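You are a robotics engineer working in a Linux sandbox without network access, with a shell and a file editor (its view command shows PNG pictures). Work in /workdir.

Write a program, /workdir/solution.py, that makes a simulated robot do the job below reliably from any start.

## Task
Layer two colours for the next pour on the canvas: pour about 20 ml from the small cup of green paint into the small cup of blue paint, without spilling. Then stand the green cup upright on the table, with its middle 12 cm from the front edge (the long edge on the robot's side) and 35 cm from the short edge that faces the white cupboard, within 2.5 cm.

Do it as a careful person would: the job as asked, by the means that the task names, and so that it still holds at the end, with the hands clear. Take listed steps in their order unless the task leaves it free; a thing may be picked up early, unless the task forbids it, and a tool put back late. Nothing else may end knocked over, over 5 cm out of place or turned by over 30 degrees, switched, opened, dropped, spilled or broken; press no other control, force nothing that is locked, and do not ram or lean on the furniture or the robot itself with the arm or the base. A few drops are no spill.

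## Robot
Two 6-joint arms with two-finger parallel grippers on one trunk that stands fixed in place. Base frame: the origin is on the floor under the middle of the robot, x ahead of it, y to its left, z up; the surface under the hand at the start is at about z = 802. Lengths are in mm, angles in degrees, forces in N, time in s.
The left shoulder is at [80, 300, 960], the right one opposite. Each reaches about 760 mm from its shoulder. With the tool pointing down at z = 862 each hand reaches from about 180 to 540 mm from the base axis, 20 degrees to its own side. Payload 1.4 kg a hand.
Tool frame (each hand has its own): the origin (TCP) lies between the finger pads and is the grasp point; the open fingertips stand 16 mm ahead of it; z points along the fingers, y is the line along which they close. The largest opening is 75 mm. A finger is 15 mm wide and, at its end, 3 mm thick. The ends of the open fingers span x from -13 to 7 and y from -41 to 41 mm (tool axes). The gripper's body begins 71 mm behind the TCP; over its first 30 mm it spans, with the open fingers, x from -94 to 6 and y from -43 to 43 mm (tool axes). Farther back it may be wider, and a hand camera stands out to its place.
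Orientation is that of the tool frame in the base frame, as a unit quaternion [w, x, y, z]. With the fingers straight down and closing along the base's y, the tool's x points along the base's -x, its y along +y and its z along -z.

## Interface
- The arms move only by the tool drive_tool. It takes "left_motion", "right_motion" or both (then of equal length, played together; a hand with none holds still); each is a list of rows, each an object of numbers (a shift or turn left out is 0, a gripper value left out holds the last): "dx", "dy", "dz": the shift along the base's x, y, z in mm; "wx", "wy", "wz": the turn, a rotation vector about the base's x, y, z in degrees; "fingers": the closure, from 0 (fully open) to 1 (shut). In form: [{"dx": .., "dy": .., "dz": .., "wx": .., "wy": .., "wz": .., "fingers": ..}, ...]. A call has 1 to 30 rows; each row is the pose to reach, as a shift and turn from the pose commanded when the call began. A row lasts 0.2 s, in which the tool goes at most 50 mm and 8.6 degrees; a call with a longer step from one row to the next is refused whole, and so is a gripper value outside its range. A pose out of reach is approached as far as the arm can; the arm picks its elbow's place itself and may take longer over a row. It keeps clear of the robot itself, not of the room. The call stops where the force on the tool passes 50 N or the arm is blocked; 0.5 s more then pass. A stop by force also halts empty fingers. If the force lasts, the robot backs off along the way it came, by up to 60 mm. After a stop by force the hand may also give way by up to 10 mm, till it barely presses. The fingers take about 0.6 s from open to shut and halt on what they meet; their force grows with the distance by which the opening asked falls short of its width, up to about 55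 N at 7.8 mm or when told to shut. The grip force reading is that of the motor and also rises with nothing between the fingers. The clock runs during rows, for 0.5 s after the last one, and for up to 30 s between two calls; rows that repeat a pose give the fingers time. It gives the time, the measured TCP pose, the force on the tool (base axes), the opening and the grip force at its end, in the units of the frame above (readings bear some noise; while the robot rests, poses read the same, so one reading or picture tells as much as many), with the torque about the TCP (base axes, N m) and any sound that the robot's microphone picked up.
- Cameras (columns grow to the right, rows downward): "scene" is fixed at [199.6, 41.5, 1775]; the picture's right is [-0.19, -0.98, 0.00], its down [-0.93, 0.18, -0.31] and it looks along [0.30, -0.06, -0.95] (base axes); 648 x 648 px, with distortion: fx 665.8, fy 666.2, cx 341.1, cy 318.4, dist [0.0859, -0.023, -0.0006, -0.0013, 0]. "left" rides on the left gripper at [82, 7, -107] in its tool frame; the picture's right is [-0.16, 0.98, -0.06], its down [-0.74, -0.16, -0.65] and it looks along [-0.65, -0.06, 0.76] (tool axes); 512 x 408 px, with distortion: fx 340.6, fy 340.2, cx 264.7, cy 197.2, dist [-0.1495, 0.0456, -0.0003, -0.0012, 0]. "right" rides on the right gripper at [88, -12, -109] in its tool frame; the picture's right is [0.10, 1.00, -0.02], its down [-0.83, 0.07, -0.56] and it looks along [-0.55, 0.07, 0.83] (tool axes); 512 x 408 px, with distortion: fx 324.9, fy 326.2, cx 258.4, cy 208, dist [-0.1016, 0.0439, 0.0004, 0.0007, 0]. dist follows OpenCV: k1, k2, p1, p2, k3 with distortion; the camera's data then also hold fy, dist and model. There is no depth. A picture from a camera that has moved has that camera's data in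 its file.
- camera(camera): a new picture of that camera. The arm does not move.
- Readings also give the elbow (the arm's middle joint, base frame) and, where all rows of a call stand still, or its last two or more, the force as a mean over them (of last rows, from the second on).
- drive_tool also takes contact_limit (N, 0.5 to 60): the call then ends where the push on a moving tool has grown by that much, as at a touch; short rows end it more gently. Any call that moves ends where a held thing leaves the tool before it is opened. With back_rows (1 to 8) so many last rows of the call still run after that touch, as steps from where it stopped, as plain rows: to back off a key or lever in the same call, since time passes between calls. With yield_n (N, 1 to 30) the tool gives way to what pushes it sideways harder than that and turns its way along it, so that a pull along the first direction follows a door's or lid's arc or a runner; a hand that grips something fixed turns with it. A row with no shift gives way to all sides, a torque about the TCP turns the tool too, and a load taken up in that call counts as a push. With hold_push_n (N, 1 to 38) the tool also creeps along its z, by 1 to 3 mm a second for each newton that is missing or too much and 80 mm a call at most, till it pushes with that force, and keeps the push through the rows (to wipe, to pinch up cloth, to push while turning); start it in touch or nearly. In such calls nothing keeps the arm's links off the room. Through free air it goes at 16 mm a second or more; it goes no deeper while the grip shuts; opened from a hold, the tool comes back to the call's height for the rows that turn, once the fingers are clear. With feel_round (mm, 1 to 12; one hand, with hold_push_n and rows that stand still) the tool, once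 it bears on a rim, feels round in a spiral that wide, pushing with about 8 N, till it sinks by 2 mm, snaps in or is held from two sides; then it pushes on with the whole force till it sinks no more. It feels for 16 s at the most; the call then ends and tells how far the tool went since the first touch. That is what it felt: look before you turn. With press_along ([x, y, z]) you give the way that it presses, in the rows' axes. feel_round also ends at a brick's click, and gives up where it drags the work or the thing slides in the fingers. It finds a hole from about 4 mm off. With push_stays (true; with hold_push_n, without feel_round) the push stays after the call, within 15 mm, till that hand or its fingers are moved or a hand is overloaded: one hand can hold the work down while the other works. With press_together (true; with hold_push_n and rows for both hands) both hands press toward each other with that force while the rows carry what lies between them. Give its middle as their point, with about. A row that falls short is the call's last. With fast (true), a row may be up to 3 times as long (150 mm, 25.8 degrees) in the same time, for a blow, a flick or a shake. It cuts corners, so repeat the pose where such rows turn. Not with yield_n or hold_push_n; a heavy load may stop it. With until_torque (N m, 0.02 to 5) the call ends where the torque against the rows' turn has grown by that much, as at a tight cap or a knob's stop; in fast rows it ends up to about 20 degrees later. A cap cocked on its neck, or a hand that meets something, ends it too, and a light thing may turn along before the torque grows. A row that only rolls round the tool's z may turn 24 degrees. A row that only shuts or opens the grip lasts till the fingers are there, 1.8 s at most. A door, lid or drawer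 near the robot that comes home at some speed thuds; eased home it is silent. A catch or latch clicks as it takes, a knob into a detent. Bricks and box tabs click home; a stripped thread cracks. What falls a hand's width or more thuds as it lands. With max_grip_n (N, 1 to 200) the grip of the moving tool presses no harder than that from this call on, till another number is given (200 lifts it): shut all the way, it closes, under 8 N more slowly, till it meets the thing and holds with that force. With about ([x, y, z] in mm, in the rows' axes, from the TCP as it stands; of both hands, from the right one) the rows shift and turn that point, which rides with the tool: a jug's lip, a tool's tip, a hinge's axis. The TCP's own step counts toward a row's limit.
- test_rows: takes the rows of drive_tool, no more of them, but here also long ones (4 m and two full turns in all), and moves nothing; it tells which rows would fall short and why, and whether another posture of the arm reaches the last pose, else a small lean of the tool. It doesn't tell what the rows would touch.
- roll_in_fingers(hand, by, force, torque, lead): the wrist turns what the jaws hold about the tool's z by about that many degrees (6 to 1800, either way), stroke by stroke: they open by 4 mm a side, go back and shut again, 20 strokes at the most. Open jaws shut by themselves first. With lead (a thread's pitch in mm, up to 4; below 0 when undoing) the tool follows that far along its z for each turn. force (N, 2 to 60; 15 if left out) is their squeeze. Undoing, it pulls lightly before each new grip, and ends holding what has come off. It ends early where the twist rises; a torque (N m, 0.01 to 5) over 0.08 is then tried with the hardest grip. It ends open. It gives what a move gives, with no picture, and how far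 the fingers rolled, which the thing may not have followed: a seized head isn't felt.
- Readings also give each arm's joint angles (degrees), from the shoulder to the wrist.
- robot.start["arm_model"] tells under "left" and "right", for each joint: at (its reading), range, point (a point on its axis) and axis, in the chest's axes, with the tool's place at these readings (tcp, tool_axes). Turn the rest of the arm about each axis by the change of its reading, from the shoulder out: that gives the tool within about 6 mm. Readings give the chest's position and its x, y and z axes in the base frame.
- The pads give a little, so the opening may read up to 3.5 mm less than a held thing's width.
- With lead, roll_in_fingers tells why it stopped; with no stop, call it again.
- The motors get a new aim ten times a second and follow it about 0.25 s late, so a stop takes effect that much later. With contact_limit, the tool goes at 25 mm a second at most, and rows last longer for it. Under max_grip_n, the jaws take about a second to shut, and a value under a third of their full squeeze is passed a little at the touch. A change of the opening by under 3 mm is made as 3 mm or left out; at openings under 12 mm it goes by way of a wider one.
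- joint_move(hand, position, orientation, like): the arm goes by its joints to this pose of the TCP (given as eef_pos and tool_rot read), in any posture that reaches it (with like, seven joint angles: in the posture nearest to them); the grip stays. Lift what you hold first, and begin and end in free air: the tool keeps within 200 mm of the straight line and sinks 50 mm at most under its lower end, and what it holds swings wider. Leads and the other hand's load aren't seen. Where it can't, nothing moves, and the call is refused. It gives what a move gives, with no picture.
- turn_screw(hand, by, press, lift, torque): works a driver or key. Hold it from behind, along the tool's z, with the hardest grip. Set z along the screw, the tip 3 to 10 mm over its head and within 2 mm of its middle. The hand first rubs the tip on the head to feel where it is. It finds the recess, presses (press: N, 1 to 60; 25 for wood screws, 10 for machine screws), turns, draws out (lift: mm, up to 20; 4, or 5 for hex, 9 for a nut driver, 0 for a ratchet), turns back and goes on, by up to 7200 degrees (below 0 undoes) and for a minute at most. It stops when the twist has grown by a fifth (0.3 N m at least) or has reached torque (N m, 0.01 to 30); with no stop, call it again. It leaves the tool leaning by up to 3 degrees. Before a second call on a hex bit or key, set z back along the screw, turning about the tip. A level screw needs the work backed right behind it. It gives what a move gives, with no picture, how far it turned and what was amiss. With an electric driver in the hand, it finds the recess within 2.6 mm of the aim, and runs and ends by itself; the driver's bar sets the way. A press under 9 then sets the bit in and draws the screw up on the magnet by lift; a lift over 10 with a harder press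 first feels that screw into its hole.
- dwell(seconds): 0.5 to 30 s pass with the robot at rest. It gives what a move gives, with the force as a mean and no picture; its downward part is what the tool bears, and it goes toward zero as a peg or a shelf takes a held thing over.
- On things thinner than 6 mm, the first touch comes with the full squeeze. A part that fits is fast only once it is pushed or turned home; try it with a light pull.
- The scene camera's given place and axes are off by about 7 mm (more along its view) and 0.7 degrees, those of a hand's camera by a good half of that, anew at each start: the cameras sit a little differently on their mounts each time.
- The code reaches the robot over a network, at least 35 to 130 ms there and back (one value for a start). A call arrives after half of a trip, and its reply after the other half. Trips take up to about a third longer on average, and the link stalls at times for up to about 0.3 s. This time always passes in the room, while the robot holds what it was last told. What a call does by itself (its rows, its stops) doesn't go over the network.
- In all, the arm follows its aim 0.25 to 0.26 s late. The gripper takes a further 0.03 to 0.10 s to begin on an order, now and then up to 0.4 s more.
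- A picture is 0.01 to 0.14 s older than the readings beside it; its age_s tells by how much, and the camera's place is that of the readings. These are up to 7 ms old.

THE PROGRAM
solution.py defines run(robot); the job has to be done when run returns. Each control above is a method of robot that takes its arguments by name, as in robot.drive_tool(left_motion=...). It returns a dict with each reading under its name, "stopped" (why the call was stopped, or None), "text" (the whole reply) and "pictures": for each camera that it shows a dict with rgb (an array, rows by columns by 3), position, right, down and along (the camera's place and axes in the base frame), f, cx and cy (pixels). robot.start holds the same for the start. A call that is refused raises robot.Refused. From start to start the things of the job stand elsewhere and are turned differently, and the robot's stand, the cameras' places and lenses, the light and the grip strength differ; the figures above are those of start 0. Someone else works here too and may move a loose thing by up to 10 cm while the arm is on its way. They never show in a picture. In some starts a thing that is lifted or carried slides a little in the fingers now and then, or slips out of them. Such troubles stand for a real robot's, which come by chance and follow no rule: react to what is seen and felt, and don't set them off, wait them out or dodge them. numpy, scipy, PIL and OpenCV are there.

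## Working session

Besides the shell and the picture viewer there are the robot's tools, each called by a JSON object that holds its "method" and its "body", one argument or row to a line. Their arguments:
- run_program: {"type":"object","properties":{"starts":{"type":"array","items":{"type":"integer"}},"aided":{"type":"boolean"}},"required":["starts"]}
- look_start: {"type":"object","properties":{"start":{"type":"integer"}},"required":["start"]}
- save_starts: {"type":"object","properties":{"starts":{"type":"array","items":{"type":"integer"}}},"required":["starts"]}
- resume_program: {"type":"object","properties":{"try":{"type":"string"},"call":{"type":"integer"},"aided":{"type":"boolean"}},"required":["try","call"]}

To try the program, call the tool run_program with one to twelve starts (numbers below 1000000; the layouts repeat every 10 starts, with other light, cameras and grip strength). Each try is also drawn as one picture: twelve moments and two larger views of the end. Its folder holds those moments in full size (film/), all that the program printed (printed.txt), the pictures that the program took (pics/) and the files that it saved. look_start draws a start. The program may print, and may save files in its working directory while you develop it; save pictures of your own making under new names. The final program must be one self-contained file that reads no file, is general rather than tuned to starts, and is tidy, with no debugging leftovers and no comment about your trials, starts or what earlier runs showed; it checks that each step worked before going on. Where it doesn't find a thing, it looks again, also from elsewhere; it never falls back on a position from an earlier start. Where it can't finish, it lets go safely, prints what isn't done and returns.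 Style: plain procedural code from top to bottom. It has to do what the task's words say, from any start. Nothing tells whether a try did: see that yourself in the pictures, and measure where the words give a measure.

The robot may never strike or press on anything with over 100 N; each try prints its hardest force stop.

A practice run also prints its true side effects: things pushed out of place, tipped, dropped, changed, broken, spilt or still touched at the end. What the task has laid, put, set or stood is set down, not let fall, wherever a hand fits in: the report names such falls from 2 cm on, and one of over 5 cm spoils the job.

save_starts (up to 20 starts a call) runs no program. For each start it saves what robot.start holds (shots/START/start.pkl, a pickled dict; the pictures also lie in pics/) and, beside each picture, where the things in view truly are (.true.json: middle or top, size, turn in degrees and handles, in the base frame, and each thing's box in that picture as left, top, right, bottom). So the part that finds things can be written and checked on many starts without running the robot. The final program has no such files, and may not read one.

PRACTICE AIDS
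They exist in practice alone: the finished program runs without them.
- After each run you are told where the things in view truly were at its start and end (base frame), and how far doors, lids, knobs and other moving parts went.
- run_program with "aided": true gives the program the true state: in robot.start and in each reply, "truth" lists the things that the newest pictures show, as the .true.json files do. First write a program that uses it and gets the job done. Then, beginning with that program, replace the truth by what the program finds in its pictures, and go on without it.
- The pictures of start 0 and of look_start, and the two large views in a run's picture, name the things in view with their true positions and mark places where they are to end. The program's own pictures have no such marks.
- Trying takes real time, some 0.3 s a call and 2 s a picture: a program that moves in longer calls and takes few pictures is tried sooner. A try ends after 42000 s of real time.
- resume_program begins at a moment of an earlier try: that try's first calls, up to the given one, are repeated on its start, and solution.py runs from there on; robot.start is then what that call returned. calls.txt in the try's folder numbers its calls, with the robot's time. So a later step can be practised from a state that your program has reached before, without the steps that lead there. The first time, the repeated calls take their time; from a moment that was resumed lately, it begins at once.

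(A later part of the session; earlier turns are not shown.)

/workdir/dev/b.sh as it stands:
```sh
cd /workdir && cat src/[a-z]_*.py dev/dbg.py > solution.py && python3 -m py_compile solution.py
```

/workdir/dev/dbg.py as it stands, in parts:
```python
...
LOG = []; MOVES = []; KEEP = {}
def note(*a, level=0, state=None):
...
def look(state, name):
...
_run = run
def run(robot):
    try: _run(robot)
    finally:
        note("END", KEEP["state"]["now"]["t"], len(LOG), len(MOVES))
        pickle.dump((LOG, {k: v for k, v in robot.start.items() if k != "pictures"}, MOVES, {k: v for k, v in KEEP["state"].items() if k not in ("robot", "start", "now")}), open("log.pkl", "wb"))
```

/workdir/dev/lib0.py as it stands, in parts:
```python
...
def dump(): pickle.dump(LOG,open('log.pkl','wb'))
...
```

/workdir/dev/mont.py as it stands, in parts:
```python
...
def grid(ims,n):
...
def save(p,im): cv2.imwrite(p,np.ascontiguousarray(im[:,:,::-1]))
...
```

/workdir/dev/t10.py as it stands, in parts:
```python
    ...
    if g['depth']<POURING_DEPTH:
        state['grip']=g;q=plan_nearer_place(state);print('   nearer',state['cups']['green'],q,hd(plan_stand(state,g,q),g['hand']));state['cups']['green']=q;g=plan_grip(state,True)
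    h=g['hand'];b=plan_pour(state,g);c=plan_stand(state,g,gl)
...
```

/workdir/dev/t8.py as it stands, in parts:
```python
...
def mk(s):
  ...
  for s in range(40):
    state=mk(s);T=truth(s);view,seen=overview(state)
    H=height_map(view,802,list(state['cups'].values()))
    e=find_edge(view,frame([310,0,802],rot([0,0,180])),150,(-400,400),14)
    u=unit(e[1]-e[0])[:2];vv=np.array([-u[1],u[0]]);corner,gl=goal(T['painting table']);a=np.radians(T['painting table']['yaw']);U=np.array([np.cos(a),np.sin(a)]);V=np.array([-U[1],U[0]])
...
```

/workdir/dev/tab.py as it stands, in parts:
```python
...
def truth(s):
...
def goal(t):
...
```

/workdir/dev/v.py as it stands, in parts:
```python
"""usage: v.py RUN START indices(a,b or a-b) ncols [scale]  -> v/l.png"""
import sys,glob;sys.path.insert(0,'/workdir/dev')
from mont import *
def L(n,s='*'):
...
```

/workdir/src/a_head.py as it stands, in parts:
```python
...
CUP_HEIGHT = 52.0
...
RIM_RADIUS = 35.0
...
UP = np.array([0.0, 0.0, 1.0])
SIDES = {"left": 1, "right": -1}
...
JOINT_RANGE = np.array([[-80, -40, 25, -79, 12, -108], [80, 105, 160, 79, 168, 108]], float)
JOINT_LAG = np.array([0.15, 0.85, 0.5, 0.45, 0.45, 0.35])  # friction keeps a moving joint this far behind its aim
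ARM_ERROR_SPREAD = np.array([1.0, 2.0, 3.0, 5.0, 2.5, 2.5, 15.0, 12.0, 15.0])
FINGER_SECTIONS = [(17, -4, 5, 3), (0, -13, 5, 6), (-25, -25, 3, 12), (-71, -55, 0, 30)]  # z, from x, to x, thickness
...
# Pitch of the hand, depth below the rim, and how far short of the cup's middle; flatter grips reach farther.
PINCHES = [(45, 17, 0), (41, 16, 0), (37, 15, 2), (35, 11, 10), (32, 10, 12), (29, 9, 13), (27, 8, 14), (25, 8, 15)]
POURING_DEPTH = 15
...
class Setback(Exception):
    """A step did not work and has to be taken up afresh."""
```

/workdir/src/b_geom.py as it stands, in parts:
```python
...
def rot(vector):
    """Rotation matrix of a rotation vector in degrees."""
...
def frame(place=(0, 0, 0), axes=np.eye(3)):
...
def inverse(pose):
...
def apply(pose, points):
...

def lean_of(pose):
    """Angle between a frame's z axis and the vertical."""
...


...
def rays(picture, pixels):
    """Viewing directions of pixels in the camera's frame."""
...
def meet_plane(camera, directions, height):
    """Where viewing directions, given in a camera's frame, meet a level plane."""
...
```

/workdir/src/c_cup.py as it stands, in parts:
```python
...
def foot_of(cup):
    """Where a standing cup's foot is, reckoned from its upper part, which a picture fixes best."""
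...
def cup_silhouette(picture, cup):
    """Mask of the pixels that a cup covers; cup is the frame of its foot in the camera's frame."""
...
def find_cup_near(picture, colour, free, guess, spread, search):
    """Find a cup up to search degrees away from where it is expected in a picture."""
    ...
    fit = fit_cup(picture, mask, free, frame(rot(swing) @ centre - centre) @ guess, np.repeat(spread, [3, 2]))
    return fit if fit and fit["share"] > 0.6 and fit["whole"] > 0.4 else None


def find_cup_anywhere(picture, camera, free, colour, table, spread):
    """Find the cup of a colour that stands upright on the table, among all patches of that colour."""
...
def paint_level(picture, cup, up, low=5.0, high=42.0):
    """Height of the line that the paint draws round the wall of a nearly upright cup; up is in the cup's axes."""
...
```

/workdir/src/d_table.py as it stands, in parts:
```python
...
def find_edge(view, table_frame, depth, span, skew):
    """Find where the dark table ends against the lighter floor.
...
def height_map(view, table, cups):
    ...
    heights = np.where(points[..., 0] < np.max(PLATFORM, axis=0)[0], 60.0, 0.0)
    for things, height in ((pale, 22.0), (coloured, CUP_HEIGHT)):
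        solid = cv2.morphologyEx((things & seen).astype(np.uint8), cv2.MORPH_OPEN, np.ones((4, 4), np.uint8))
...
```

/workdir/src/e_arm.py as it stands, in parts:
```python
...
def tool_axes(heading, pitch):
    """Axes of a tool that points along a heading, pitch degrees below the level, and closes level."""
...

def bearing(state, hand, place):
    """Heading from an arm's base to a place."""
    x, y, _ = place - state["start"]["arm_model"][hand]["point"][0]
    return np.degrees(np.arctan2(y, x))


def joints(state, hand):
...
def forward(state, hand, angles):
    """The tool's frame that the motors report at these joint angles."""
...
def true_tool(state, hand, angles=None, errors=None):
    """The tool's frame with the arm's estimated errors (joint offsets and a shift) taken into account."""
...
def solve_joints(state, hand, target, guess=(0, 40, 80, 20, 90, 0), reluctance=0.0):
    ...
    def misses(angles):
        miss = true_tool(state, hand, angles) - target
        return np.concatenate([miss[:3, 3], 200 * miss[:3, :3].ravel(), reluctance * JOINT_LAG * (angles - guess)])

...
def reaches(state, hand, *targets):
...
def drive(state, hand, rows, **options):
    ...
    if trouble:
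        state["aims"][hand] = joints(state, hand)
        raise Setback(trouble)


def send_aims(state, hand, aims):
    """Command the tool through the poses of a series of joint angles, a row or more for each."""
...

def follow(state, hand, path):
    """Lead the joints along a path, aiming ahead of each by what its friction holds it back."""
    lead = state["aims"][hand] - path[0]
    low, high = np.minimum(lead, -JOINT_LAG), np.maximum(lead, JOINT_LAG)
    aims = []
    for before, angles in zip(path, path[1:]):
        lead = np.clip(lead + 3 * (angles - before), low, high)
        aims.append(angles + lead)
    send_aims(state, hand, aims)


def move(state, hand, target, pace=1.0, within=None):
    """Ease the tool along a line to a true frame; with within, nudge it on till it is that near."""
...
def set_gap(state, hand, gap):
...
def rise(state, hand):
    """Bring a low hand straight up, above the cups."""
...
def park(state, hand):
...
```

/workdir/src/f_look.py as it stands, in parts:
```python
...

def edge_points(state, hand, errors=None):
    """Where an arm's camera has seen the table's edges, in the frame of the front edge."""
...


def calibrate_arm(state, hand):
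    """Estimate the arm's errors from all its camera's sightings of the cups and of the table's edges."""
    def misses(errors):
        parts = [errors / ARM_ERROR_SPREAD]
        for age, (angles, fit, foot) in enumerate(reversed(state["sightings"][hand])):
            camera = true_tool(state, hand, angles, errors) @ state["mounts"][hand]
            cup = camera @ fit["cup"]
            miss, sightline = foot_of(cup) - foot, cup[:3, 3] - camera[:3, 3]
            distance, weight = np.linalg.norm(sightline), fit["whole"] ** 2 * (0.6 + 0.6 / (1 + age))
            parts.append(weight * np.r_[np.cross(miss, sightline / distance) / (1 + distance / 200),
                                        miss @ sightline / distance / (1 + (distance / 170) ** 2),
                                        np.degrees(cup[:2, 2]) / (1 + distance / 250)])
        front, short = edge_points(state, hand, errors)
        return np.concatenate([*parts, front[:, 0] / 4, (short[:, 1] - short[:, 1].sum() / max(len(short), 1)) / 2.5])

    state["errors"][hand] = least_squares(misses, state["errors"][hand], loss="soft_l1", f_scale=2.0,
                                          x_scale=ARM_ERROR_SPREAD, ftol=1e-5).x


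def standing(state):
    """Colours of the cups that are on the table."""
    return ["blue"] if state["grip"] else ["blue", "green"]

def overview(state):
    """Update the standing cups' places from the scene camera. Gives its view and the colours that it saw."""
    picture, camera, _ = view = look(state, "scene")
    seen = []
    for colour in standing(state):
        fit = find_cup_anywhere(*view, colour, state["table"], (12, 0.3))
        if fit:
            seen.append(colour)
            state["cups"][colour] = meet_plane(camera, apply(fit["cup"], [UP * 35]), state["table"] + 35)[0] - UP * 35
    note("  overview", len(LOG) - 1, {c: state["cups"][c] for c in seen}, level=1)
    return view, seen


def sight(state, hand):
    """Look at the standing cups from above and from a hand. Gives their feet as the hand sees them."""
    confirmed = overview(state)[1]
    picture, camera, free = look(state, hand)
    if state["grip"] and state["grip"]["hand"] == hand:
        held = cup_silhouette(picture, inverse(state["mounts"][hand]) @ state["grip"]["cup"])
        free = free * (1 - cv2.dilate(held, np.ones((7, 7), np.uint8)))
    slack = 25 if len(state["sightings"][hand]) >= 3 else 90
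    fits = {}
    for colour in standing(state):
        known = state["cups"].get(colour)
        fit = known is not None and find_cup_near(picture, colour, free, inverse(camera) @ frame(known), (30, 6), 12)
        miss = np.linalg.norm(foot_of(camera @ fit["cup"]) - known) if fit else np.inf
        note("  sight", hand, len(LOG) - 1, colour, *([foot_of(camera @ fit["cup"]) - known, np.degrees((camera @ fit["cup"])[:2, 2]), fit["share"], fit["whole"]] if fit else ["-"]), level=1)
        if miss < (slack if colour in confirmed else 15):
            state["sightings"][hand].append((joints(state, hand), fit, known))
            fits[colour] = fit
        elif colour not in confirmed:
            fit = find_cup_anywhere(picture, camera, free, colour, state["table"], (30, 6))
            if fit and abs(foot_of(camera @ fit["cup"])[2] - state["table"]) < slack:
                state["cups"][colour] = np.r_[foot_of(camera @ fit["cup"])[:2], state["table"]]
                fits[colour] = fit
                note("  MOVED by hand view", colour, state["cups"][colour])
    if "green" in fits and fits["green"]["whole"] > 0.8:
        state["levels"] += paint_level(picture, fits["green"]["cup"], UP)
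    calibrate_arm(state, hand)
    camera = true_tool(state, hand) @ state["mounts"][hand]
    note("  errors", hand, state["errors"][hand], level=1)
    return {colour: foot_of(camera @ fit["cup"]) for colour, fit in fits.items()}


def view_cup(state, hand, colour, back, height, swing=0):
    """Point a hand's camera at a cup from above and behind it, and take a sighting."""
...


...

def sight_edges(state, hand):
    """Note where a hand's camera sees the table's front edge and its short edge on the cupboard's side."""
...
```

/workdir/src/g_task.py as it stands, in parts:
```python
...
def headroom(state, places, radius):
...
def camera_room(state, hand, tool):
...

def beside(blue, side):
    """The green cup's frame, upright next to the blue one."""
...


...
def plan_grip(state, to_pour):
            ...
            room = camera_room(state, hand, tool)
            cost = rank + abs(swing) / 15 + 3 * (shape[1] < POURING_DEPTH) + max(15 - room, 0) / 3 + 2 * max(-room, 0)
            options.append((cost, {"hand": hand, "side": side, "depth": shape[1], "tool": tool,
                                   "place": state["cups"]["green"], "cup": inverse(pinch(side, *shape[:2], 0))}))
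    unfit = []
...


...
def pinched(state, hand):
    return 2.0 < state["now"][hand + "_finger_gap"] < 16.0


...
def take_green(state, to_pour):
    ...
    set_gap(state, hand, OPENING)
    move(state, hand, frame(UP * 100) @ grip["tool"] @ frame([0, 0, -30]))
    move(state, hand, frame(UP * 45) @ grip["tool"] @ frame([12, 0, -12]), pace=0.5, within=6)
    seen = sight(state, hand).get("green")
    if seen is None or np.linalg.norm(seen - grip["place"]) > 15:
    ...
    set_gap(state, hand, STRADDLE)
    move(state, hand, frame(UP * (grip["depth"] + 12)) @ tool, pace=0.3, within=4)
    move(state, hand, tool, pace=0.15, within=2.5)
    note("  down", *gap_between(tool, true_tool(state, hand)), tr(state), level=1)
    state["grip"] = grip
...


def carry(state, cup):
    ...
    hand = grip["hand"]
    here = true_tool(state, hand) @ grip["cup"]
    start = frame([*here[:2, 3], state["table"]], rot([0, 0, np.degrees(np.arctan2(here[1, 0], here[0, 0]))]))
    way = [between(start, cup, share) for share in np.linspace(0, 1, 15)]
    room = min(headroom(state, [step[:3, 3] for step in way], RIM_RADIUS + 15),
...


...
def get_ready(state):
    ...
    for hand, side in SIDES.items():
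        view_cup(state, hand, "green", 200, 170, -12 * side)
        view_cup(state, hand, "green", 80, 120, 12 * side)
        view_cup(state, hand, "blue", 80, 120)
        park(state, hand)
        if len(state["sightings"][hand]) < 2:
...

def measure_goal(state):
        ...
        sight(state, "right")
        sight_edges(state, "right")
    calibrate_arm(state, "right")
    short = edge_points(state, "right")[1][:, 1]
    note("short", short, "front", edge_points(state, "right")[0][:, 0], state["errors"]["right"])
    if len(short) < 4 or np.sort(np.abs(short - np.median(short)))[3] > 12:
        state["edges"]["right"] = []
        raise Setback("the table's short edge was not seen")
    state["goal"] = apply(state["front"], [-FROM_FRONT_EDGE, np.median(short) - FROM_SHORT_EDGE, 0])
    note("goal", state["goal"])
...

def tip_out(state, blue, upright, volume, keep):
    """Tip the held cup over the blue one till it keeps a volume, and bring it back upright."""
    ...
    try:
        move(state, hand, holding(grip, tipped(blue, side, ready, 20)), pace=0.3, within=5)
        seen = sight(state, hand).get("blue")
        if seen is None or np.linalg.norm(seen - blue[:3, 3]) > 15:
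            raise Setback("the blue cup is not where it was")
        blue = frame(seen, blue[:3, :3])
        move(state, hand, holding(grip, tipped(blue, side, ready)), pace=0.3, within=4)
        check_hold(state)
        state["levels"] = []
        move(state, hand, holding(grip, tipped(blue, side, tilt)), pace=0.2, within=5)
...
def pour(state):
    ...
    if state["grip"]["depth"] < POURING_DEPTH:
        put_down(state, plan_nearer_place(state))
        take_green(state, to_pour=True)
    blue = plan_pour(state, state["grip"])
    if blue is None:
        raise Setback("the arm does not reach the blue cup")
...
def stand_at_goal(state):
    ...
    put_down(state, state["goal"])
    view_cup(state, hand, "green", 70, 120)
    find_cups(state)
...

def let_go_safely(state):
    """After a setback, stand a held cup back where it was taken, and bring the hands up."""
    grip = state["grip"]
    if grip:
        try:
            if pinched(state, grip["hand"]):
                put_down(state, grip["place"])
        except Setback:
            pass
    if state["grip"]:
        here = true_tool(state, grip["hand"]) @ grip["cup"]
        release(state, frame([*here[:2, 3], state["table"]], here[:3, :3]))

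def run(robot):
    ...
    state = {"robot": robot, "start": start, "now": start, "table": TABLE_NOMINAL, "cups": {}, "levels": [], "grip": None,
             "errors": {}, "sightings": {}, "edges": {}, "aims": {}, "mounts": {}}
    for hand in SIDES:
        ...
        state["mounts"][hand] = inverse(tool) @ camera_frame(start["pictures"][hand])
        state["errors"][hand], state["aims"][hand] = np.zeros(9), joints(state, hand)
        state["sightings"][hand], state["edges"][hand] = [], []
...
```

View /workdir/v/l.png

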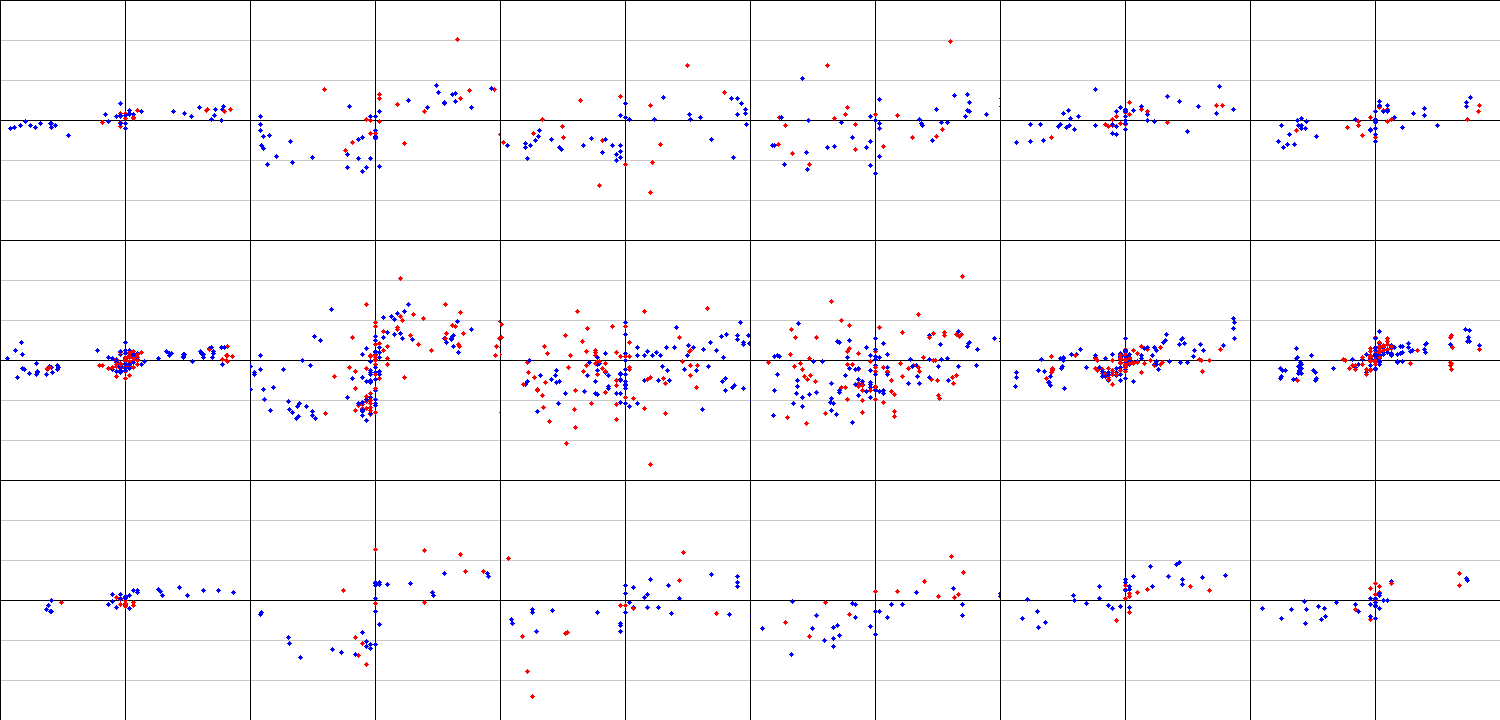

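```bash
cd /workdir && cat > dev/ed.py <<'E'
import re
def sub(f,a,b):
    p=f'/workdir/src/{f}.py';s=open(p).read();assert s.count(a)==1,(f,a,s.count(a));open(p,'w').write(s.replace(a,b))
def fn(f,name,new):
    """replace a whole top-level function"""
    p=f'/workdir/src/{f}.py';s=open(p).read();m=re.search(r'^def '+name+r'\(.*?(?=^\S|\Z)'.replace('.*?','[^\n]*\n.*?'),s,re.S|re.M);assert m,name
    tail='\n\n\n' if m.end()<len(s) else '\n'
    open(p,'w').write((s[:m.start()]+(new.strip('\n')+tail if new else '')+s[m.end():]).rstrip('\n')+'\n')
E
python3 - <<'E'
import sys;sys.path.insert(0,'/workdir/dev')
from ed import *
sub('a_head','''JOINT_LAG = np.array([0.15, 0.85, 0.5, 0.45, 0.45, 0.35])  # friction keeps a moving joint this far behind its aim
''','''# Friction keeps a joint this far behind its aim when it turns backward and forward.
JOINT_LAG = np.array([[-0.15, -1.0, -0.5, -0.4, -0.3, -0.3], [0.15, 0.5, 0.15, 0.2, 0.4, 0.35]])
''')
sub('a_head','PINCHES = [(45, 17, 0), (41, 16, 0), (37, 15, 2),','PINCHES = [(45, 18, 0), (41, 17, 0), (37, 16, 2),')
sub('e_arm','reluctance * JOINT_LAG * (angles - guess)','reluctance * JOINT_LAG[0] * (angles - guess)')
fn('e_arm','follow','''
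def follow(state, hand, path):
    """Lead the joints along a path, aiming ahead of each by what its friction holds it back."""
    lead = state["leads"][hand]
    trim = state["aims"][hand] - path[0] - lead  # what this posture needs on top; it fades on a long way
    aims = []
    for before, angles in zip(path, path[1:]):
        lead = np.clip(lead + 3 * (angles - before), *JOINT_LAG)
        aims.append(angles + lead + trim / (1 + np.sum((angles - path[0]) ** 2) / 25 ** 2))
    state["leads"][hand] = lead
    send_aims(state, hand, aims)
''')
sub('e_arm','''4)[1:])
''','''4)[1:])
    state["leads"][hand] = np.zeros(6)
''')
sub('e_arm','''        state["aims"][hand] = joints(state, hand)
''','''        state["aims"][hand], state["leads"][hand] = joints(state, hand), np.zeros(6)
''')
sub('c_cup','fit["whole"] > 0.4 else None','fit["whole"] > 0.3 else None')
sub('d_table','(pale, 22.0)','(pale, 28.0)')
fn('f_look','edge_points','''
def short_edge_offsets(state, hand, errors=None):
    """How far along the front edge lie the points of the short edge that an arm's camera has seen."""
    offsets = []
    for angles, directions in state["edges"][hand]:
        camera = inverse(state["front"]) @ true_tool(state, hand, angles, errors) @ state["mounts"][hand]
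        offsets += list(meet_plane(camera, directions, 0)[:, 1])
    return np.array(offsets)
''')
fn('f_look','calibrate_arm','''
def calibrate_arm(state, hand):
    """Estimate the arm's errors from all its camera's sightings of the cups and of the table's short edge."""
    def misses(errors):
        parts = [errors / ARM_ERROR_SPREAD]
        for age, sighting in enumerate(reversed(state["sightings"][hand])):
            camera = true_tool(state, hand, sighting["angles"], errors) @ state["mounts"][hand]
            cup = camera @ sighting["cup"]
            miss, sightline = foot_of(cup) - sighting["foot"], cup[:3, 3] - camera[:3, 3]
            distance, weight = np.linalg.norm(sightline), sighting["whole"] ** 2 * (0.6 + 0.6 / (1 + age))
            parts.append(weight * np.r_[np.cross(miss, sightline / distance) / (1 + distance / 200),
                                        miss @ sightline / distance / (1 + (distance / 170) ** 2),
                                        np.degrees(cup[:2, 2]) / (1 + distance / 250)])
        if state["edges"][hand]:
            offsets = short_edge_offsets(state, hand, errors)
            parts.append((offsets - offsets.mean()) / 2.5)
        return np.concatenate(parts)

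    state["errors"][hand] = least_squares(misses, state["errors"][hand], loss="soft_l1", f_scale=2.0,
                                          x_scale=ARM_ERROR_SPREAD, ftol=1e-5).x
''')
fn('f_look','overview','''
def overview(state):
    """Update the standing cups' places from the scene camera. Gives its view and the colours that it saw.

    Sightings of a cup that was hidden from this camera are kept only if the cup turns out not to have moved.
    """
    _, camera, _ = view = look(state, "scene")
    seen = []
    for colour in standing(state):
        fit = find_cup_anywhere(*view, colour, state["table"], (12, 0.3))
        if not fit:
            continue
        seen.append(colour)
        foot = state["cups"][colour] = meet_plane(camera, apply(fit["cup"], [UP * 35]), state["table"] + 35)[0] - UP * 35
        for sightings in state["sightings"].values():
            for sighting in sightings:
                sighting["sure"] |= sighting["colour"] == colour and np.linalg.norm(sighting["foot"] - foot) < 5
            sightings[:] = [sighting for sighting in sightings if sighting["sure"] or sighting["colour"] != colour]
    note("  overview", len(LOG) - 1, {c: state["cups"][c] for c in seen}, level=1)
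    return view, seen
''')
fn('f_look','sight','''
def sight(state, hand):
    """Look at the standing cups from above and from a hand. Gives their feet as the hand sees them."""
    confirmed = overview(state)[1]
    picture, camera, free = look(state, hand)
    if state["grip"]:
        held = inverse(camera) @ true_tool(state, state["grip"]["hand"]) @ state["grip"]["cup"]
        free = free * (1 - cv2.dilate(cup_silhouette(picture, held), np.ones((7, 7), np.uint8)))
    slack, spread = (25, (8, 2)) if len(state["sightings"][hand]) >= 3 else (90, (30, 6))
    fits = {}
    for colour in standing(state):
        foot = state["cups"].get(colour)
        fit = foot is not None and find_cup_near(picture, colour, free, inverse(camera) @ frame(foot), spread, 12)
        note("  sight", hand, len(LOG) - 1, colour, *([foot_of(camera @ fit["cup"]) - foot, np.degrees((camera @ fit["cup"])[:2, 2]), fit["share"], fit["whole"]] if fit else ["-"]), level=1)
        if fit and np.linalg.norm(foot_of(camera @ fit["cup"]) - foot) < slack:
            fits[colour] = dict(fit, angles=joints(state, hand), colour=colour, foot=foot, sure=colour in confirmed)
            state["sightings"][hand].append(fits[colour])
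        elif colour not in confirmed:
            fit = find_cup_anywhere(picture, camera, free, colour, state["table"], (30, 6))
            if fit and abs(foot_of(camera @ fit["cup"])[2] - state["table"]) < slack:
                state["cups"][colour] = np.r_[foot_of(camera @ fit["cup"])[:2], state["table"]]
                fits[colour] = fit
                note("  MOVED by hand view", colour, state["cups"][colour])
    if "green" in fits and fits["green"]["whole"] > 0.8:
        state["levels"] += paint_level(picture, fits["green"]["cup"], UP)
    calibrate_arm(state, hand)
    camera = true_tool(state, hand) @ state["mounts"][hand]
    note("  errors", hand, state["errors"][hand], level=1)
    return {colour: foot_of(camera @ fit["cup"]) for colour, fit in fits.items()}
''')
fn('f_look','view_cup','''
def viewpoint(state, hand, foot, heading, pitch, distance):
    """The tool's frame that shows a cup from a distance, in the part of the picture that the fingers leave free."""
    picture = state["start"]["pictures"][hand]
    rows, columns, _ = picture["rgb"].shape
    middle = apply(state["mounts"][hand], distance * rays(picture, [columns / 2, 0.23 * rows])[0])
    return frame(foot + UP * CUP_HEIGHT / 2, tool_axes(heading, pitch)) @ frame(-middle)


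def view_cup(state, hand, colour, distance, swing=0, pitches=(65, 58, 51, 44)):
    """Point a hand's camera at a cup from above and behind it, and take a sighting."""
    foot = state["cups"][colour]
    for farther, pitch in product((0, 60, 120, 200), pitches):
        pose = viewpoint(state, hand, foot, bearing(state, hand, foot) + swing, pitch, distance + farther)
        if reaches(state, hand, pose):
            rise(state, hand)
            move(state, hand, pose)
            break
    return sight(state, hand).get(colour)
''')
fn('f_look','sight_edges','''
def sight_short_edge(state, hand):
    """Note where a hand's camera sees the table's short edge on the robot's right, where the white cupboard stands."""
    view = look(state, hand)
    ends = find_edge(view, state["front"] @ frame([0, 530, 0], rot([0, 0, 90])), 170, (10, 400), 4)
    note("  edge", len(LOG) - 1, None if ends is None else apply(inverse(state["front"]), ends)[:, :2].ravel(), level=1)
    if ends is not None:
        state["edges"][hand].append((joints(state, hand), apply(inverse(view[1]), ends)))
''')
sub('g_task','''        sight_edges(state, "right")
    calibrate_arm(state, "right")
    short = edge_points(state, "right")[1][:, 1]
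    note("short", short, "front", edge_points(state, "right")[0][:, 0], state["errors"]["right"])
    if len(short) < 4 or np.sort(np.abs(short - np.median(short)))[3] > 12:
        state["edges"]["right"] = []
        raise Setback("the table's short edge was not seen")
''','''        sight_short_edge(state, "right")
    calibrate_arm(state, "right")
    short = short_edge_offsets(state, "right")
    note("short", short, state["errors"]["right"])
    if len(short) < 4 or np.sort(np.abs(short - np.median(short)))[3] > 12:
        state["edges"]["right"] = []
        raise Setback("the table's short edge was not seen")
''')
sub('g_task','''            cost = rank + abs(swing) / 15 + 3 * (shape[1] < POURING_DEPTH) + max(15 - room, 0) / 3 + 2 * max(-room, 0)
            options.append((cost, {"hand": hand, "side": side, "depth": shape[1], "tool": tool,
''','''            cost = (rank + abs(swing) / 15 + max(15 - room, 0) / 3 + 2 * max(-room, 0)
                    + (3 if shape[1] < POURING_DEPTH else 1.5 * (side != SIDES[hand])))
            options.append((cost, {"hand": hand, "side": side, "pitch": shape[0], "depth": shape[1], "tool": tool,
''')
fn('g_task','plan_nearer_place','''
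def plan_free_place(state, reach):
    """The nearest free place on the table for the held cup, within a reach of its arm."""
    grip = state["grip"]
    hand = grip["hand"]
    base = state["start"]["arm_model"][hand]["point"][0]
    here = on_table(state, true_tool(state, hand) @ grip["cup"])[:3, 3]

    def cost(place):
        tool = holding(grip, frame(place, rot([0, 0, bearing(state, hand, place)])))
        return (np.linalg.norm(place - here) / 10 - 3 * headroom(state, [place], RIM_RADIUS + 12)
                - headroom(state, [place], RIM_RADIUS + 45) / 4 - 2 * min(camera_room(state, hand, tool), 10))

    places = [here + [x, y, 0] for x, y in product(range(-200, 201, 20), repeat=2)]
    return min((place for place in places if 350 < np.linalg.norm((place - base)[:2]) < reach
                and apply(inverse(state["front"]), place)[0] < -2 * RIM_RADIUS), key=cost)
''')
sub('g_task','''def beside(blue, side):''','''def on_table(state, cup):
    """The upright frame on the table under a cup."""
    return frame([*cup[:2, 3], state["table"]], rot([0, 0, heading_of(cup[:3, 0])]))


def beside(blue, side):''')
sub('b_geom','''def lean_of(pose):''','''def heading_of(vector):
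    return np.degrees(np.arctan2(vector[1], vector[0]))


def lean_of(pose):''')
fn('e_arm','bearing','''
def bearing(state, hand, place):
    """Heading from an arm's base to a place."""
    return heading_of(place - state["start"]["arm_model"][hand]["point"][0])
''')
sub('g_task','return 2.0 < state','return 1.2 < state')
sub('g_task','''    move(state, hand, frame(UP * 100) @ grip["tool"] @ frame([0, 0, -30]))
    move(state, hand, frame(UP * 45) @ grip["tool"] @ frame([12, 0, -12]), pace=0.5, within=6)
''','''    hover = viewpoint(state, hand, grip["place"], heading_of(grip["tool"][:3, 1]) - 90, grip["pitch"] + 12, 215)
    move(state, hand, frame(UP * 50) @ hover)
    move(state, hand, hover, pace=0.5)
''')
sub('g_task','''    move(state, hand, frame(UP * (grip["depth"] + 12)) @ tool, pace=0.3, within=4)
    move(state, hand, tool, pace=0.15, within=2.5)
''','''    move(state, hand, frame(UP * (grip["depth"] + 16)) @ tool, pace=0.4, within=5)
    move(state, hand, frame(UP * 8) @ tool, pace=0.2)
    move(state, hand, tool, pace=0.15, within=2.5)
''')
sub('g_task','''    here = true_tool(state, hand) @ grip["cup"]
    start = frame([*here[:2, 3], state["table"]], rot([0, 0, np.degrees(np.arctan2(here[1, 0], here[0, 0]))]))
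''','''    start = on_table(state, true_tool(state, hand) @ grip["cup"])
''')
sub('g_task','''        view_cup(state, hand, "green", 200, 170, -12 * side)
        view_cup(state, hand, "green", 80, 120, 12 * side)
        view_cup(state, hand, "blue", 80, 120)
''','''        view_cup(state, hand, "green", 380, -12 * side)
        view_cup(state, hand, "green", 260, 12 * side)
        view_cup(state, hand, "blue", 250)
''')
sub('g_task','view_cup(state, hand, "green", 70, 120)','view_cup(state, hand, "green", 240)')
sub('g_task','''        move(state, hand, holding(grip, tipped(blue, side, ready, 20)), pace=0.3, within=5)
        seen = sight(state, hand).get("blue")
        if seen is None or np.linalg.norm(seen - blue[:3, 3]) > 15:
            raise Setback("the blue cup is not where it was")
        blue = frame(seen, blue[:3, :3])
        move(state, hand, holding(grip, tipped(blue, side, ready)), pace=0.3, within=4)
        check_hold(state)
''','''        move(state, hand, holding(grip, tipped(blue, side, ready)), pace=0.3, within=5)
        check_hold(state)
        blue = confirm_blue(state, blue)
        move(state, hand, holding(grip, tipped(blue, side, ready + 6)), pace=0.3, within=5)
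''')
sub('g_task','''def tip_out(''','''def confirm_blue(state, blue):
    """The blue cup's frame after a last look, from the other hand if the pouring one cannot see it."""
    hand = state["grip"]["hand"]
    seen = sight(state, hand).get("blue")
    if seen is None:
        other = next(name for name in SIDES if name != hand)
        if view_cup(state, other, "blue", 400, pitches=(58, 65, 72)) is not None or "blue" in overview(state)[1]:
            seen = state["cups"]["blue"]
        park(state, other)
    if seen is None or np.linalg.norm(seen - blue[:3, 3]) > 18:
        raise Setback("the blue cup is not where it was")
    return frame(seen, blue[:3, :3])


def tip_out(''')
sub('g_task','put_down(state, plan_nearer_place(state))','put_down(state, plan_free_place(state, 640))')
sub('g_task','''    blue = plan_pour(state, state["grip"])
''','''    overview(state)
    blue = plan_pour(state, state["grip"])
''')
fn('g_task','let_go_safely','''
def let_go_safely(state):
    """After a setback, stand a held cup on the nearest free place and take the fingers off it."""
    grip = state["grip"]
    if grip and pinched(state, grip["hand"]):
        try:
            put_down(state, plan_free_place(state, 800))
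        except (Setback, state["robot"].Refused) as trouble:
            print(f"Setback: {trouble}.")
    if state["grip"]:
        release(state, on_table(state, true_tool(state, grip["hand"]) @ grip["cup"]))
''')
sub('g_task','"aims": {}, "mounts": {}}','"aims": {}, "leads": {}, "mounts": {}}')
sub('g_task','state["errors"][hand], state["aims"][hand] = np.zeros(9), joints(state, hand)','state["errors"][hand], state["aims"][hand], state["leads"][hand] = np.zeros(9), joints(state, hand), np.zeros(6)')
p='/workdir/dev/dbg.py';s=open(p).read()
s=s.replace('''    try: _run(robot)
''','''    try:
        _run(robot)
        st = KEEP["state"]; note("DEVBLUE", len(LOG))
        if not st["grip"]:
            set_gap(st, "left", 75)
            for sw in (0, 25): view_cup(st, "left", "blue", 250, sw)
            park(st, "left")
''');open(p,'w').write(s)
E
cat > dev/goals.py <<'E'
from t8 import *
import json
out={}
for l in range(10):
    Y=[]
    for s in range(l,100,10):
        state=mk(s);view=look(state,'scene');e=find_edge(view,frame([310,0,802],rot([0,0,180])),150,(-400,400),14);Y.append(heading_of(e[1]-e[0]))
    t=dict(truth(l)['painting table']);t['yaw']=float(np.clip(np.mean(Y),t['yaw']-.5,t['yaw']+.5));out[l]=goal(t)[1].round(1).tolist()
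print(out);json.dump(out,open('/workdir/dev/goals.json','w'))
E
python3 dev/goals.py; python3 dev/t1.py; sh dev/b.sh
```

```text
{0: [368.8, -161.8], 1: [428.9, -151.4], 2: [414.0, -214.1], 3: [438.6, -161.9], 4: [466.2, -93.2], 5: [423.4, -221.9], 6: [435.8, -133.4], 7: [386.2, -165.3], 8: [379.7, -193.5], 9: [426.1, -168.1]}
0 65 3.3086650371551514
1 65 3.41013765335083
4 85 4.3332555294036865
5 58 3.236781120300293
[0.82142857 0.92857143 0.97321429 0.99107143]
```

{"method": "run_program", "body": {
  "starts": [9,1,4,7],
  "aided": true
}}

```text
start 9: the program ran to its end; ended at 234 s after 144 calls; force stops 0; side effects: none; picture: runs/012_start9/film.png
truly, at the start (base frame, mm): green paint cup middle [745.0, -25.0, 835.0], turned -104.0 degrees; blue paint cup middle [480.0, 125.0, 835.0], turned 128.0 degrees; painting table middle [864.0, 282.0, 409.0], turned -97.0 degrees; scale tare button middle [563.0, -186.0, 828.0], slid to -0.0 (shut 0.0, open 2.0); sponge middle [579.0, -433.0, 825.0]; scale middle [664.0, -204.0, 818.0], turned -132.0 degrees; water spray bottle middle [721.0, -476.0, 914.0], turned -67.0 degrees; orange-lidded pot middle [826.0, -403.0, 829.0], turned -126.0 degrees
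truly, at the end (base frame, mm): green paint cup middle [433.0, -172.0, 835.0], turned -165.0 degrees; blue paint cup middle [480.0, 125.0, 835.0], turned 128.0 degrees; painting table middle [864.0, 282.0, 409.0], turned -97.0 degrees; scale tare button middle [563.0, -186.0, 828.0], slid to -0.0 (shut 0.0, open 2.0); sponge middle [579.0, -433.0, 825.0]; scale middle [664.0, -204.0, 818.0], turned -132.0 degrees; water spray bottle middle [721.0, -476.0, 914.0], turned -67.0 degrees
truly, parts that move: scale tare button slides from 0 (shut) to 2 (open) mm: -0 at the start, -0 to -0 on the way, -0 at the end; spray bottle trigger turns from 0 (shut) to 20 (open) degrees: -0 at the start, -0 to -0 on the way, -0 at the end; orange pot lid turns from 0 (shut) to 130 (open) degrees: -0 at the start, -0 to -0 on the way, -0 at the end
Poured about 20 ml.
The green cup stands 5 mm from its place.

start 1: the program ran to its end; ended at 253 s after 148 calls; force stops 0; side effects: none; picture: runs/012_start1/film.png
truly, at the start (base frame, mm): green paint cup middle [742.0, 23.0, 826.0], turned -107.0 degrees; blue paint cup middle [498.0, 130.0, 826.0], turned 157.0 degrees; painting table middle [825.0, 336.0, 399.0], turned -92.0 degrees; sponge middle [596.0, -427.0, 816.0]; scale middle [673.0, -243.0, 808.0], turned -51.0 degrees
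truly, at the end (base frame, mm): green paint cup middle [431.0, -156.0, 826.0], turned -113.0 degrees; blue paint cup middle [498.0, 130.0, 826.0], turned 157.0 degrees; painting table middle [825.0, 336.0, 399.0], turned -92.0 degrees; sponge middle [596.0, -427.0, 816.0]; scale tare button middle [641.0, -340.0, 818.0], slid to -0.0 (shut 0.0, open 2.0); scale middle [673.0, -243.0, 808.0], turned -51.0 degrees
truly, parts that move: scale tare button slides from 0 (shut) to 2 (open) mm: -0 at the start, -0 to -0 on the way, -0 at the end; spray bottle trigger turns from 0 (shut) to 20 (open) degrees: -0 at the start, -0 to -0 on the way, -0 at the end; orange pot lid turns from 0 (shut) to 130 (open) degrees: -0 at the start, -0 to -0 on the way, -0 at the end
Setback: the fingers missed the cup's wall.
Setback: stopped in row 10 (left hand): the held thing left the tool; the commanded pose is now the measured one.
Poured about 22 ml.
The green cup stands 4 mm from its place.

start 4: the program ran to its end; ended at 202 s after 123 calls; force stops 0; side effects: none; picture: runs/012_start4/film.png
truly, at the start (base frame, mm): green paint cup middle [696.0, 99.0, 826.0], turned -23.0 degrees; blue paint cup middle [568.0, 147.0, 826.0], turned -140.0 degrees; painting table middle [809.0, 433.0, 400.0], turned -86.0 degrees; scale tare button middle [648.0, -245.0, 819.0], slid to -0.0 (shut 0.0, open 2.0); sponge middle [657.0, -341.0, 816.0]; scale middle [703.0, -158.0, 809.0], turned -65.0 degrees; spray bottle trigger middle [823.0, -332.0, 967.0], turned to -0.0 degrees (shut 0.0, open 20.0); water spray bottle middle [826.0, -361.0, 905.0], turned -83.0 degrees
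truly, at the end (base frame, mm): green paint cup middle [465.0, -93.0, 826.0], turned -88.0 degrees; blue paint cup middle [568.0, 147.0, 826.0], turned -140.0 degrees; painting table middle [809.0, 433.0, 400.0], turned -86.0 degrees; sponge middle [657.0, -341.0, 816.0]; scale tare button middle [648.0, -245.0, 819.0], slid to -0.0 (shut 0.0, open 2.0)
truly, parts that move: scale tare button slides from 0 (shut) to 2 (open) mm: -0 at the start, -0 to -0 on the way, -0 at the end; spray bottle trigger turns from 0 (shut) to 20 (open) degrees: -0 at the start, -0 to -0 on the way, -0 at the end; orange pot lid turns from 0 (shut) to 130 (open) degrees: -0 at the start, -0 to -0 on the way, -0 at the end
Poured about 20 ml.
The green cup stands 1 mm from its place.

start 7: the program ran to its end; ended at 113 s after 99 calls; force stops 0; side effects: none; picture: runs/012_start7/film.png
truly, at the start (base frame, mm): green paint cup middle [713.0, -13.0, 822.0], turned 104.0 degrees; blue paint cup middle [523.0, 127.0, 822.0], turned -17.0 degrees; painting table middle [792.0, 314.0, 396.0], turned -93.0 degrees; scale tare button middle [560.0, -152.0, 815.0], slid to -0.0 (shut 0.0, open 2.0); sponge middle [591.0, -419.0, 812.0]; scale middle [655.0, -189.0, 805.0], turned -144.0 degrees
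truly, at the end (base frame, mm): green paint cup middle [713.0, -13.0, 822.0], turned 104.0 degrees; blue paint cup middle [523.0, 127.0, 822.0], turned -17.0 degrees; painting table middle [792.0, 314.0, 396.0], turned -93.0 degrees; sponge middle [591.0, -419.0, 812.0]; water spray bottle middle [751.0, -448.0, 901.0], turned -120.0 degrees; scale tare button middle [560.0, -152.0, 815.0], slid to -0.0 (shut 0.0, open 2.0); scale middle [655.0, -189.0, 805.0], turned -144.0 degrees
truly, parts that move: scale tare button slides from 0 (shut) to 2 (open) mm: -0 at the start, -0 to -0 on the way, -0 at the end; spray bottle trigger turns from 0 (shut) to 20 (open) degrees: -0 at the start, -0 to -0 on the way, -0 at the end
Setback: the table's short edge was not seen.
Setback: the table's short edge was not seen.
Setback: the table's short edge was not seen.
Setback: the table's short edge was not seen.
Not done.
```

```bash
cd /workdir; grep -e edge -e ^0.short runs/012_start7/out.txt | head -9; echo; sed -n '/STEP pour/,/DEVBLUE/p' runs/012_start1/out.txt | grep -v -e '^2|' -e overview -e '  level' -e 'blue -' | cut -c3-190; grep mount runs/012_start1/out.txt
python3 - <<'E'
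import sys;sys.path.insert(0,'dev')
from v import *
ims=[]
for s,by,n in ((7,('sight_short_edge',),3),(1,('check_hold',),3)):
    log=L(12,s)[0]
    for i in [i for i,e in enumerate(log) if e['by'] in by][:n]+([29,32] if s==1 else []):
        im=cv2.resize(np.clip(log[i]['picture']['rgb']*1.4,0,255).astype(np.uint8)[::-1,::-1],None,fx=.75,fy=.75,interpolation=cv2.INTER_AREA);cv2.putText(im,f"{s}:{i}",(3,18),0,.6,(255,255,0),2);ims.append(im)
save('v/l.png',grid(ims,4))
E
```

```text
1|  edge 20 [-309.7  469.3 -390.3  458.4]
1|  edge 23 [-129.4  514.7 -374.6  516.7]
1|  edge 26 [-137.8  514.  -262.2  515. ]
0|short [499.9 487.2 531.  526.1 511.8 512.8] [-0.8  4.5 -8.2 10.3  2.   1.   9.8 13.  12.3]
0|SETBACK the table's short edge was not seen
1|  edge 31 [-313.4  471.1 -390.6  460.7]
1|  edge 34 [-129.4  516.2 -374.6  517. ]
1|  edge 37 [-145.8  521.8 -270.2  521.7]
0|short [501.3 489.6 534.2 529.  516.3 516.7] [ -1.1   5.  -10.   11.    2.2   0.3   4.   14.8   7.4]

STEP pour 60.50
plan ('left', -1, 9) cost 8.00 room 15.12 [27.7 72.9 34.6  7.  97.8 -5.1]
  sight left 29 green [ 5.1 -1.7 -1.3] [-0.1  0.1] 0.96 0.96
  errors left [ 0.3  2.3 -1.9  4.   0.   0.1  3.  -7.8  1.1]
  down [-2.7  0.5  1. ] [ 0.1  0.1 -0.1] ('TRUE', [742.0, 23.0, 826.0], 0, [799.0, 852.0])
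SETBACK the fingers missed the cup's wall
STEP pour 92.30
plan ('left', -1, 9) cost 8.00 room 15.12 [27.7 76.9 26.3 11.5 97.8 -5.2]
  sight left 32 green [ 3.9 -0.5 -1.3] [-0.3  0.3] 0.96 0.96
  errors left [ 0.4  2.4 -2.2  4.   0.1  0.2  1.1 -7.1  1.2]
  down [-2.3  2.8  0. ] [-0.2 -0.1  0.3] ('TRUE', [742.0, 23.0, 826.0], 0, [799.0, 852.0])
  hold 33 3.30 [-6.5  2.  -0.1] [ 4.1  5.5 -0. ] 0.75 at [723.8  15.1 819.7] 6.04 ('TRUE', [724.0, 31.0, 842.0], 9, [809.0, 875.0])
carry 69.28 to [603.8  -4.9 802.7]
SETBACK stopped in row 10 (left hand): the held thing left the tool; the commanded pose is now the measured one
STEP pour 132.00
plan ('right', -1, 18) cost 0.67 room 45.03 [18.5 72.  29.5 29.4 87.5 11.9]
  sight right 36 green [ 7.  -4.1  6.1] [0.5 0.6] 0.99 0.92
  errors right [-0.2  1.9 -2.5  3.9  2.4 -0.7  0.1 -9.8  1.9]
  down [-2.2 -1.2  0.6] [ 0.2 -0.6  0.1] ('TRUE', [690.0, -42.0, 826.0], 0, [799.0, 852.0])
  hold 37 6.90 [ 1.5 -4.2  7.4] [ 0.1 -1.7  0. ] 0.85 at [689.7 -69.4 819.2] 1.89 ('TRUE', [682.0, -47.0, 841.0], 2, [813.0, 868.0])
carry 22.00 to [565.7  40.4 802.7]
  hold 39 6.90 [0.  0.3 0. ] [-0.1  0.8 -0. ] 0.91 at [566.7  42.8 830.3] 0.51 ('TRUE', [569.0, 55.0, 856.0], 1, [829.0, 883.0])
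levels [22.5 22.1 22.4 21.8 23.2 22.8 22.2 21.5 22.4 22.1] 53.22
  hold 40 6.90 [ 0.6  0.5 -0.4] [ 0.7 -0.3 -0. ] 0.85 at [541.2  67.1 881.6] 34.81 ('TRUE', [533.0, 89.0, 900.0], 35, [850.0, 950.0])
  sight right 42 blue [-2.   5.4  1.3] [-0.2  0.2] 1.00 0.33
  errors right [ -0.3   1.7  -2.1   3.8   2.3  -0.7   1.5 -10.2   2. ]
tipped 43 asked 56.52 got 56.25 keep 33.72 ('TRUE', [529.0, 94.0, 899.0], 56, [843.0, 954.0])
  hold 44 6.60 [-0.9 -0.8  0.6] [-1.   0.1  0. ] 0.88 at [565.1  38.5 826.2] 1.44 ('TRUE', [565.0, 55.0, 851.0], 1, [825.0, 878.0])
  hold 45 6.60 [ 0.4  0.1 -0.1] [ 0.  -0.3  0. ] 0.95 at [564.8  38.9 832.6] 0.94 ('TRUE', [565.0, 55.0, 857.0], 0, [831.0, 884.0])
  hold 46 6.60 [-0.2  0.3 -0.2] [ 0.5  0.3 -0. ] 0.88 at [565.8  38.4 843. ] 0.68 ('TRUE', [566.0, 55.0, 867.0], 0, [841.0, 894.0])
levels [14.1 14.  14.8] 31.40
POURED 21.82
STEP stand_at_goal 215.60
carry 22.00 to [ 426.3 -174.2  802.7]
  hold 47 6.60 [-0.4 -0.6  0.4] [-0.8  0.   0. ] 0.85 at [ 425.  -175.8  827.8] 1.14 ('TRUE', [424.0, -159.0, 849.0], 1, [822.0, 877.0])
  lower 4 [ 4.4  1.7 -0.5] [-0.5, -0.5, 4.0]
  rest 48 [4.2 1.7 0. ] ('TRUE', [430.0, -156.0, 827.0], 3, [798.0, 855.0])
  sight right 50 blue [ 0.3  2.  -1.9] [ 0.8 -0.1] 0.92 0.88
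  sight right 50 green [1.8 3.2 3.1] [0.7 0.9] 1.00 0.96
  errors right [ -0.1   0.9  -0.9   3.2   2.4  -0.6   3.  -12.5   1.1]
PLACED [2.8 2.4 0. ]
DEVBLUE 52
0|mount left 4 [-3.6 -1.8  4.4 -0.  -0.   0. ] 2.18
0|mount right 4 [-3.1 -1.5 -0.9 -0.1 -0.  -0. ] 0.79
```

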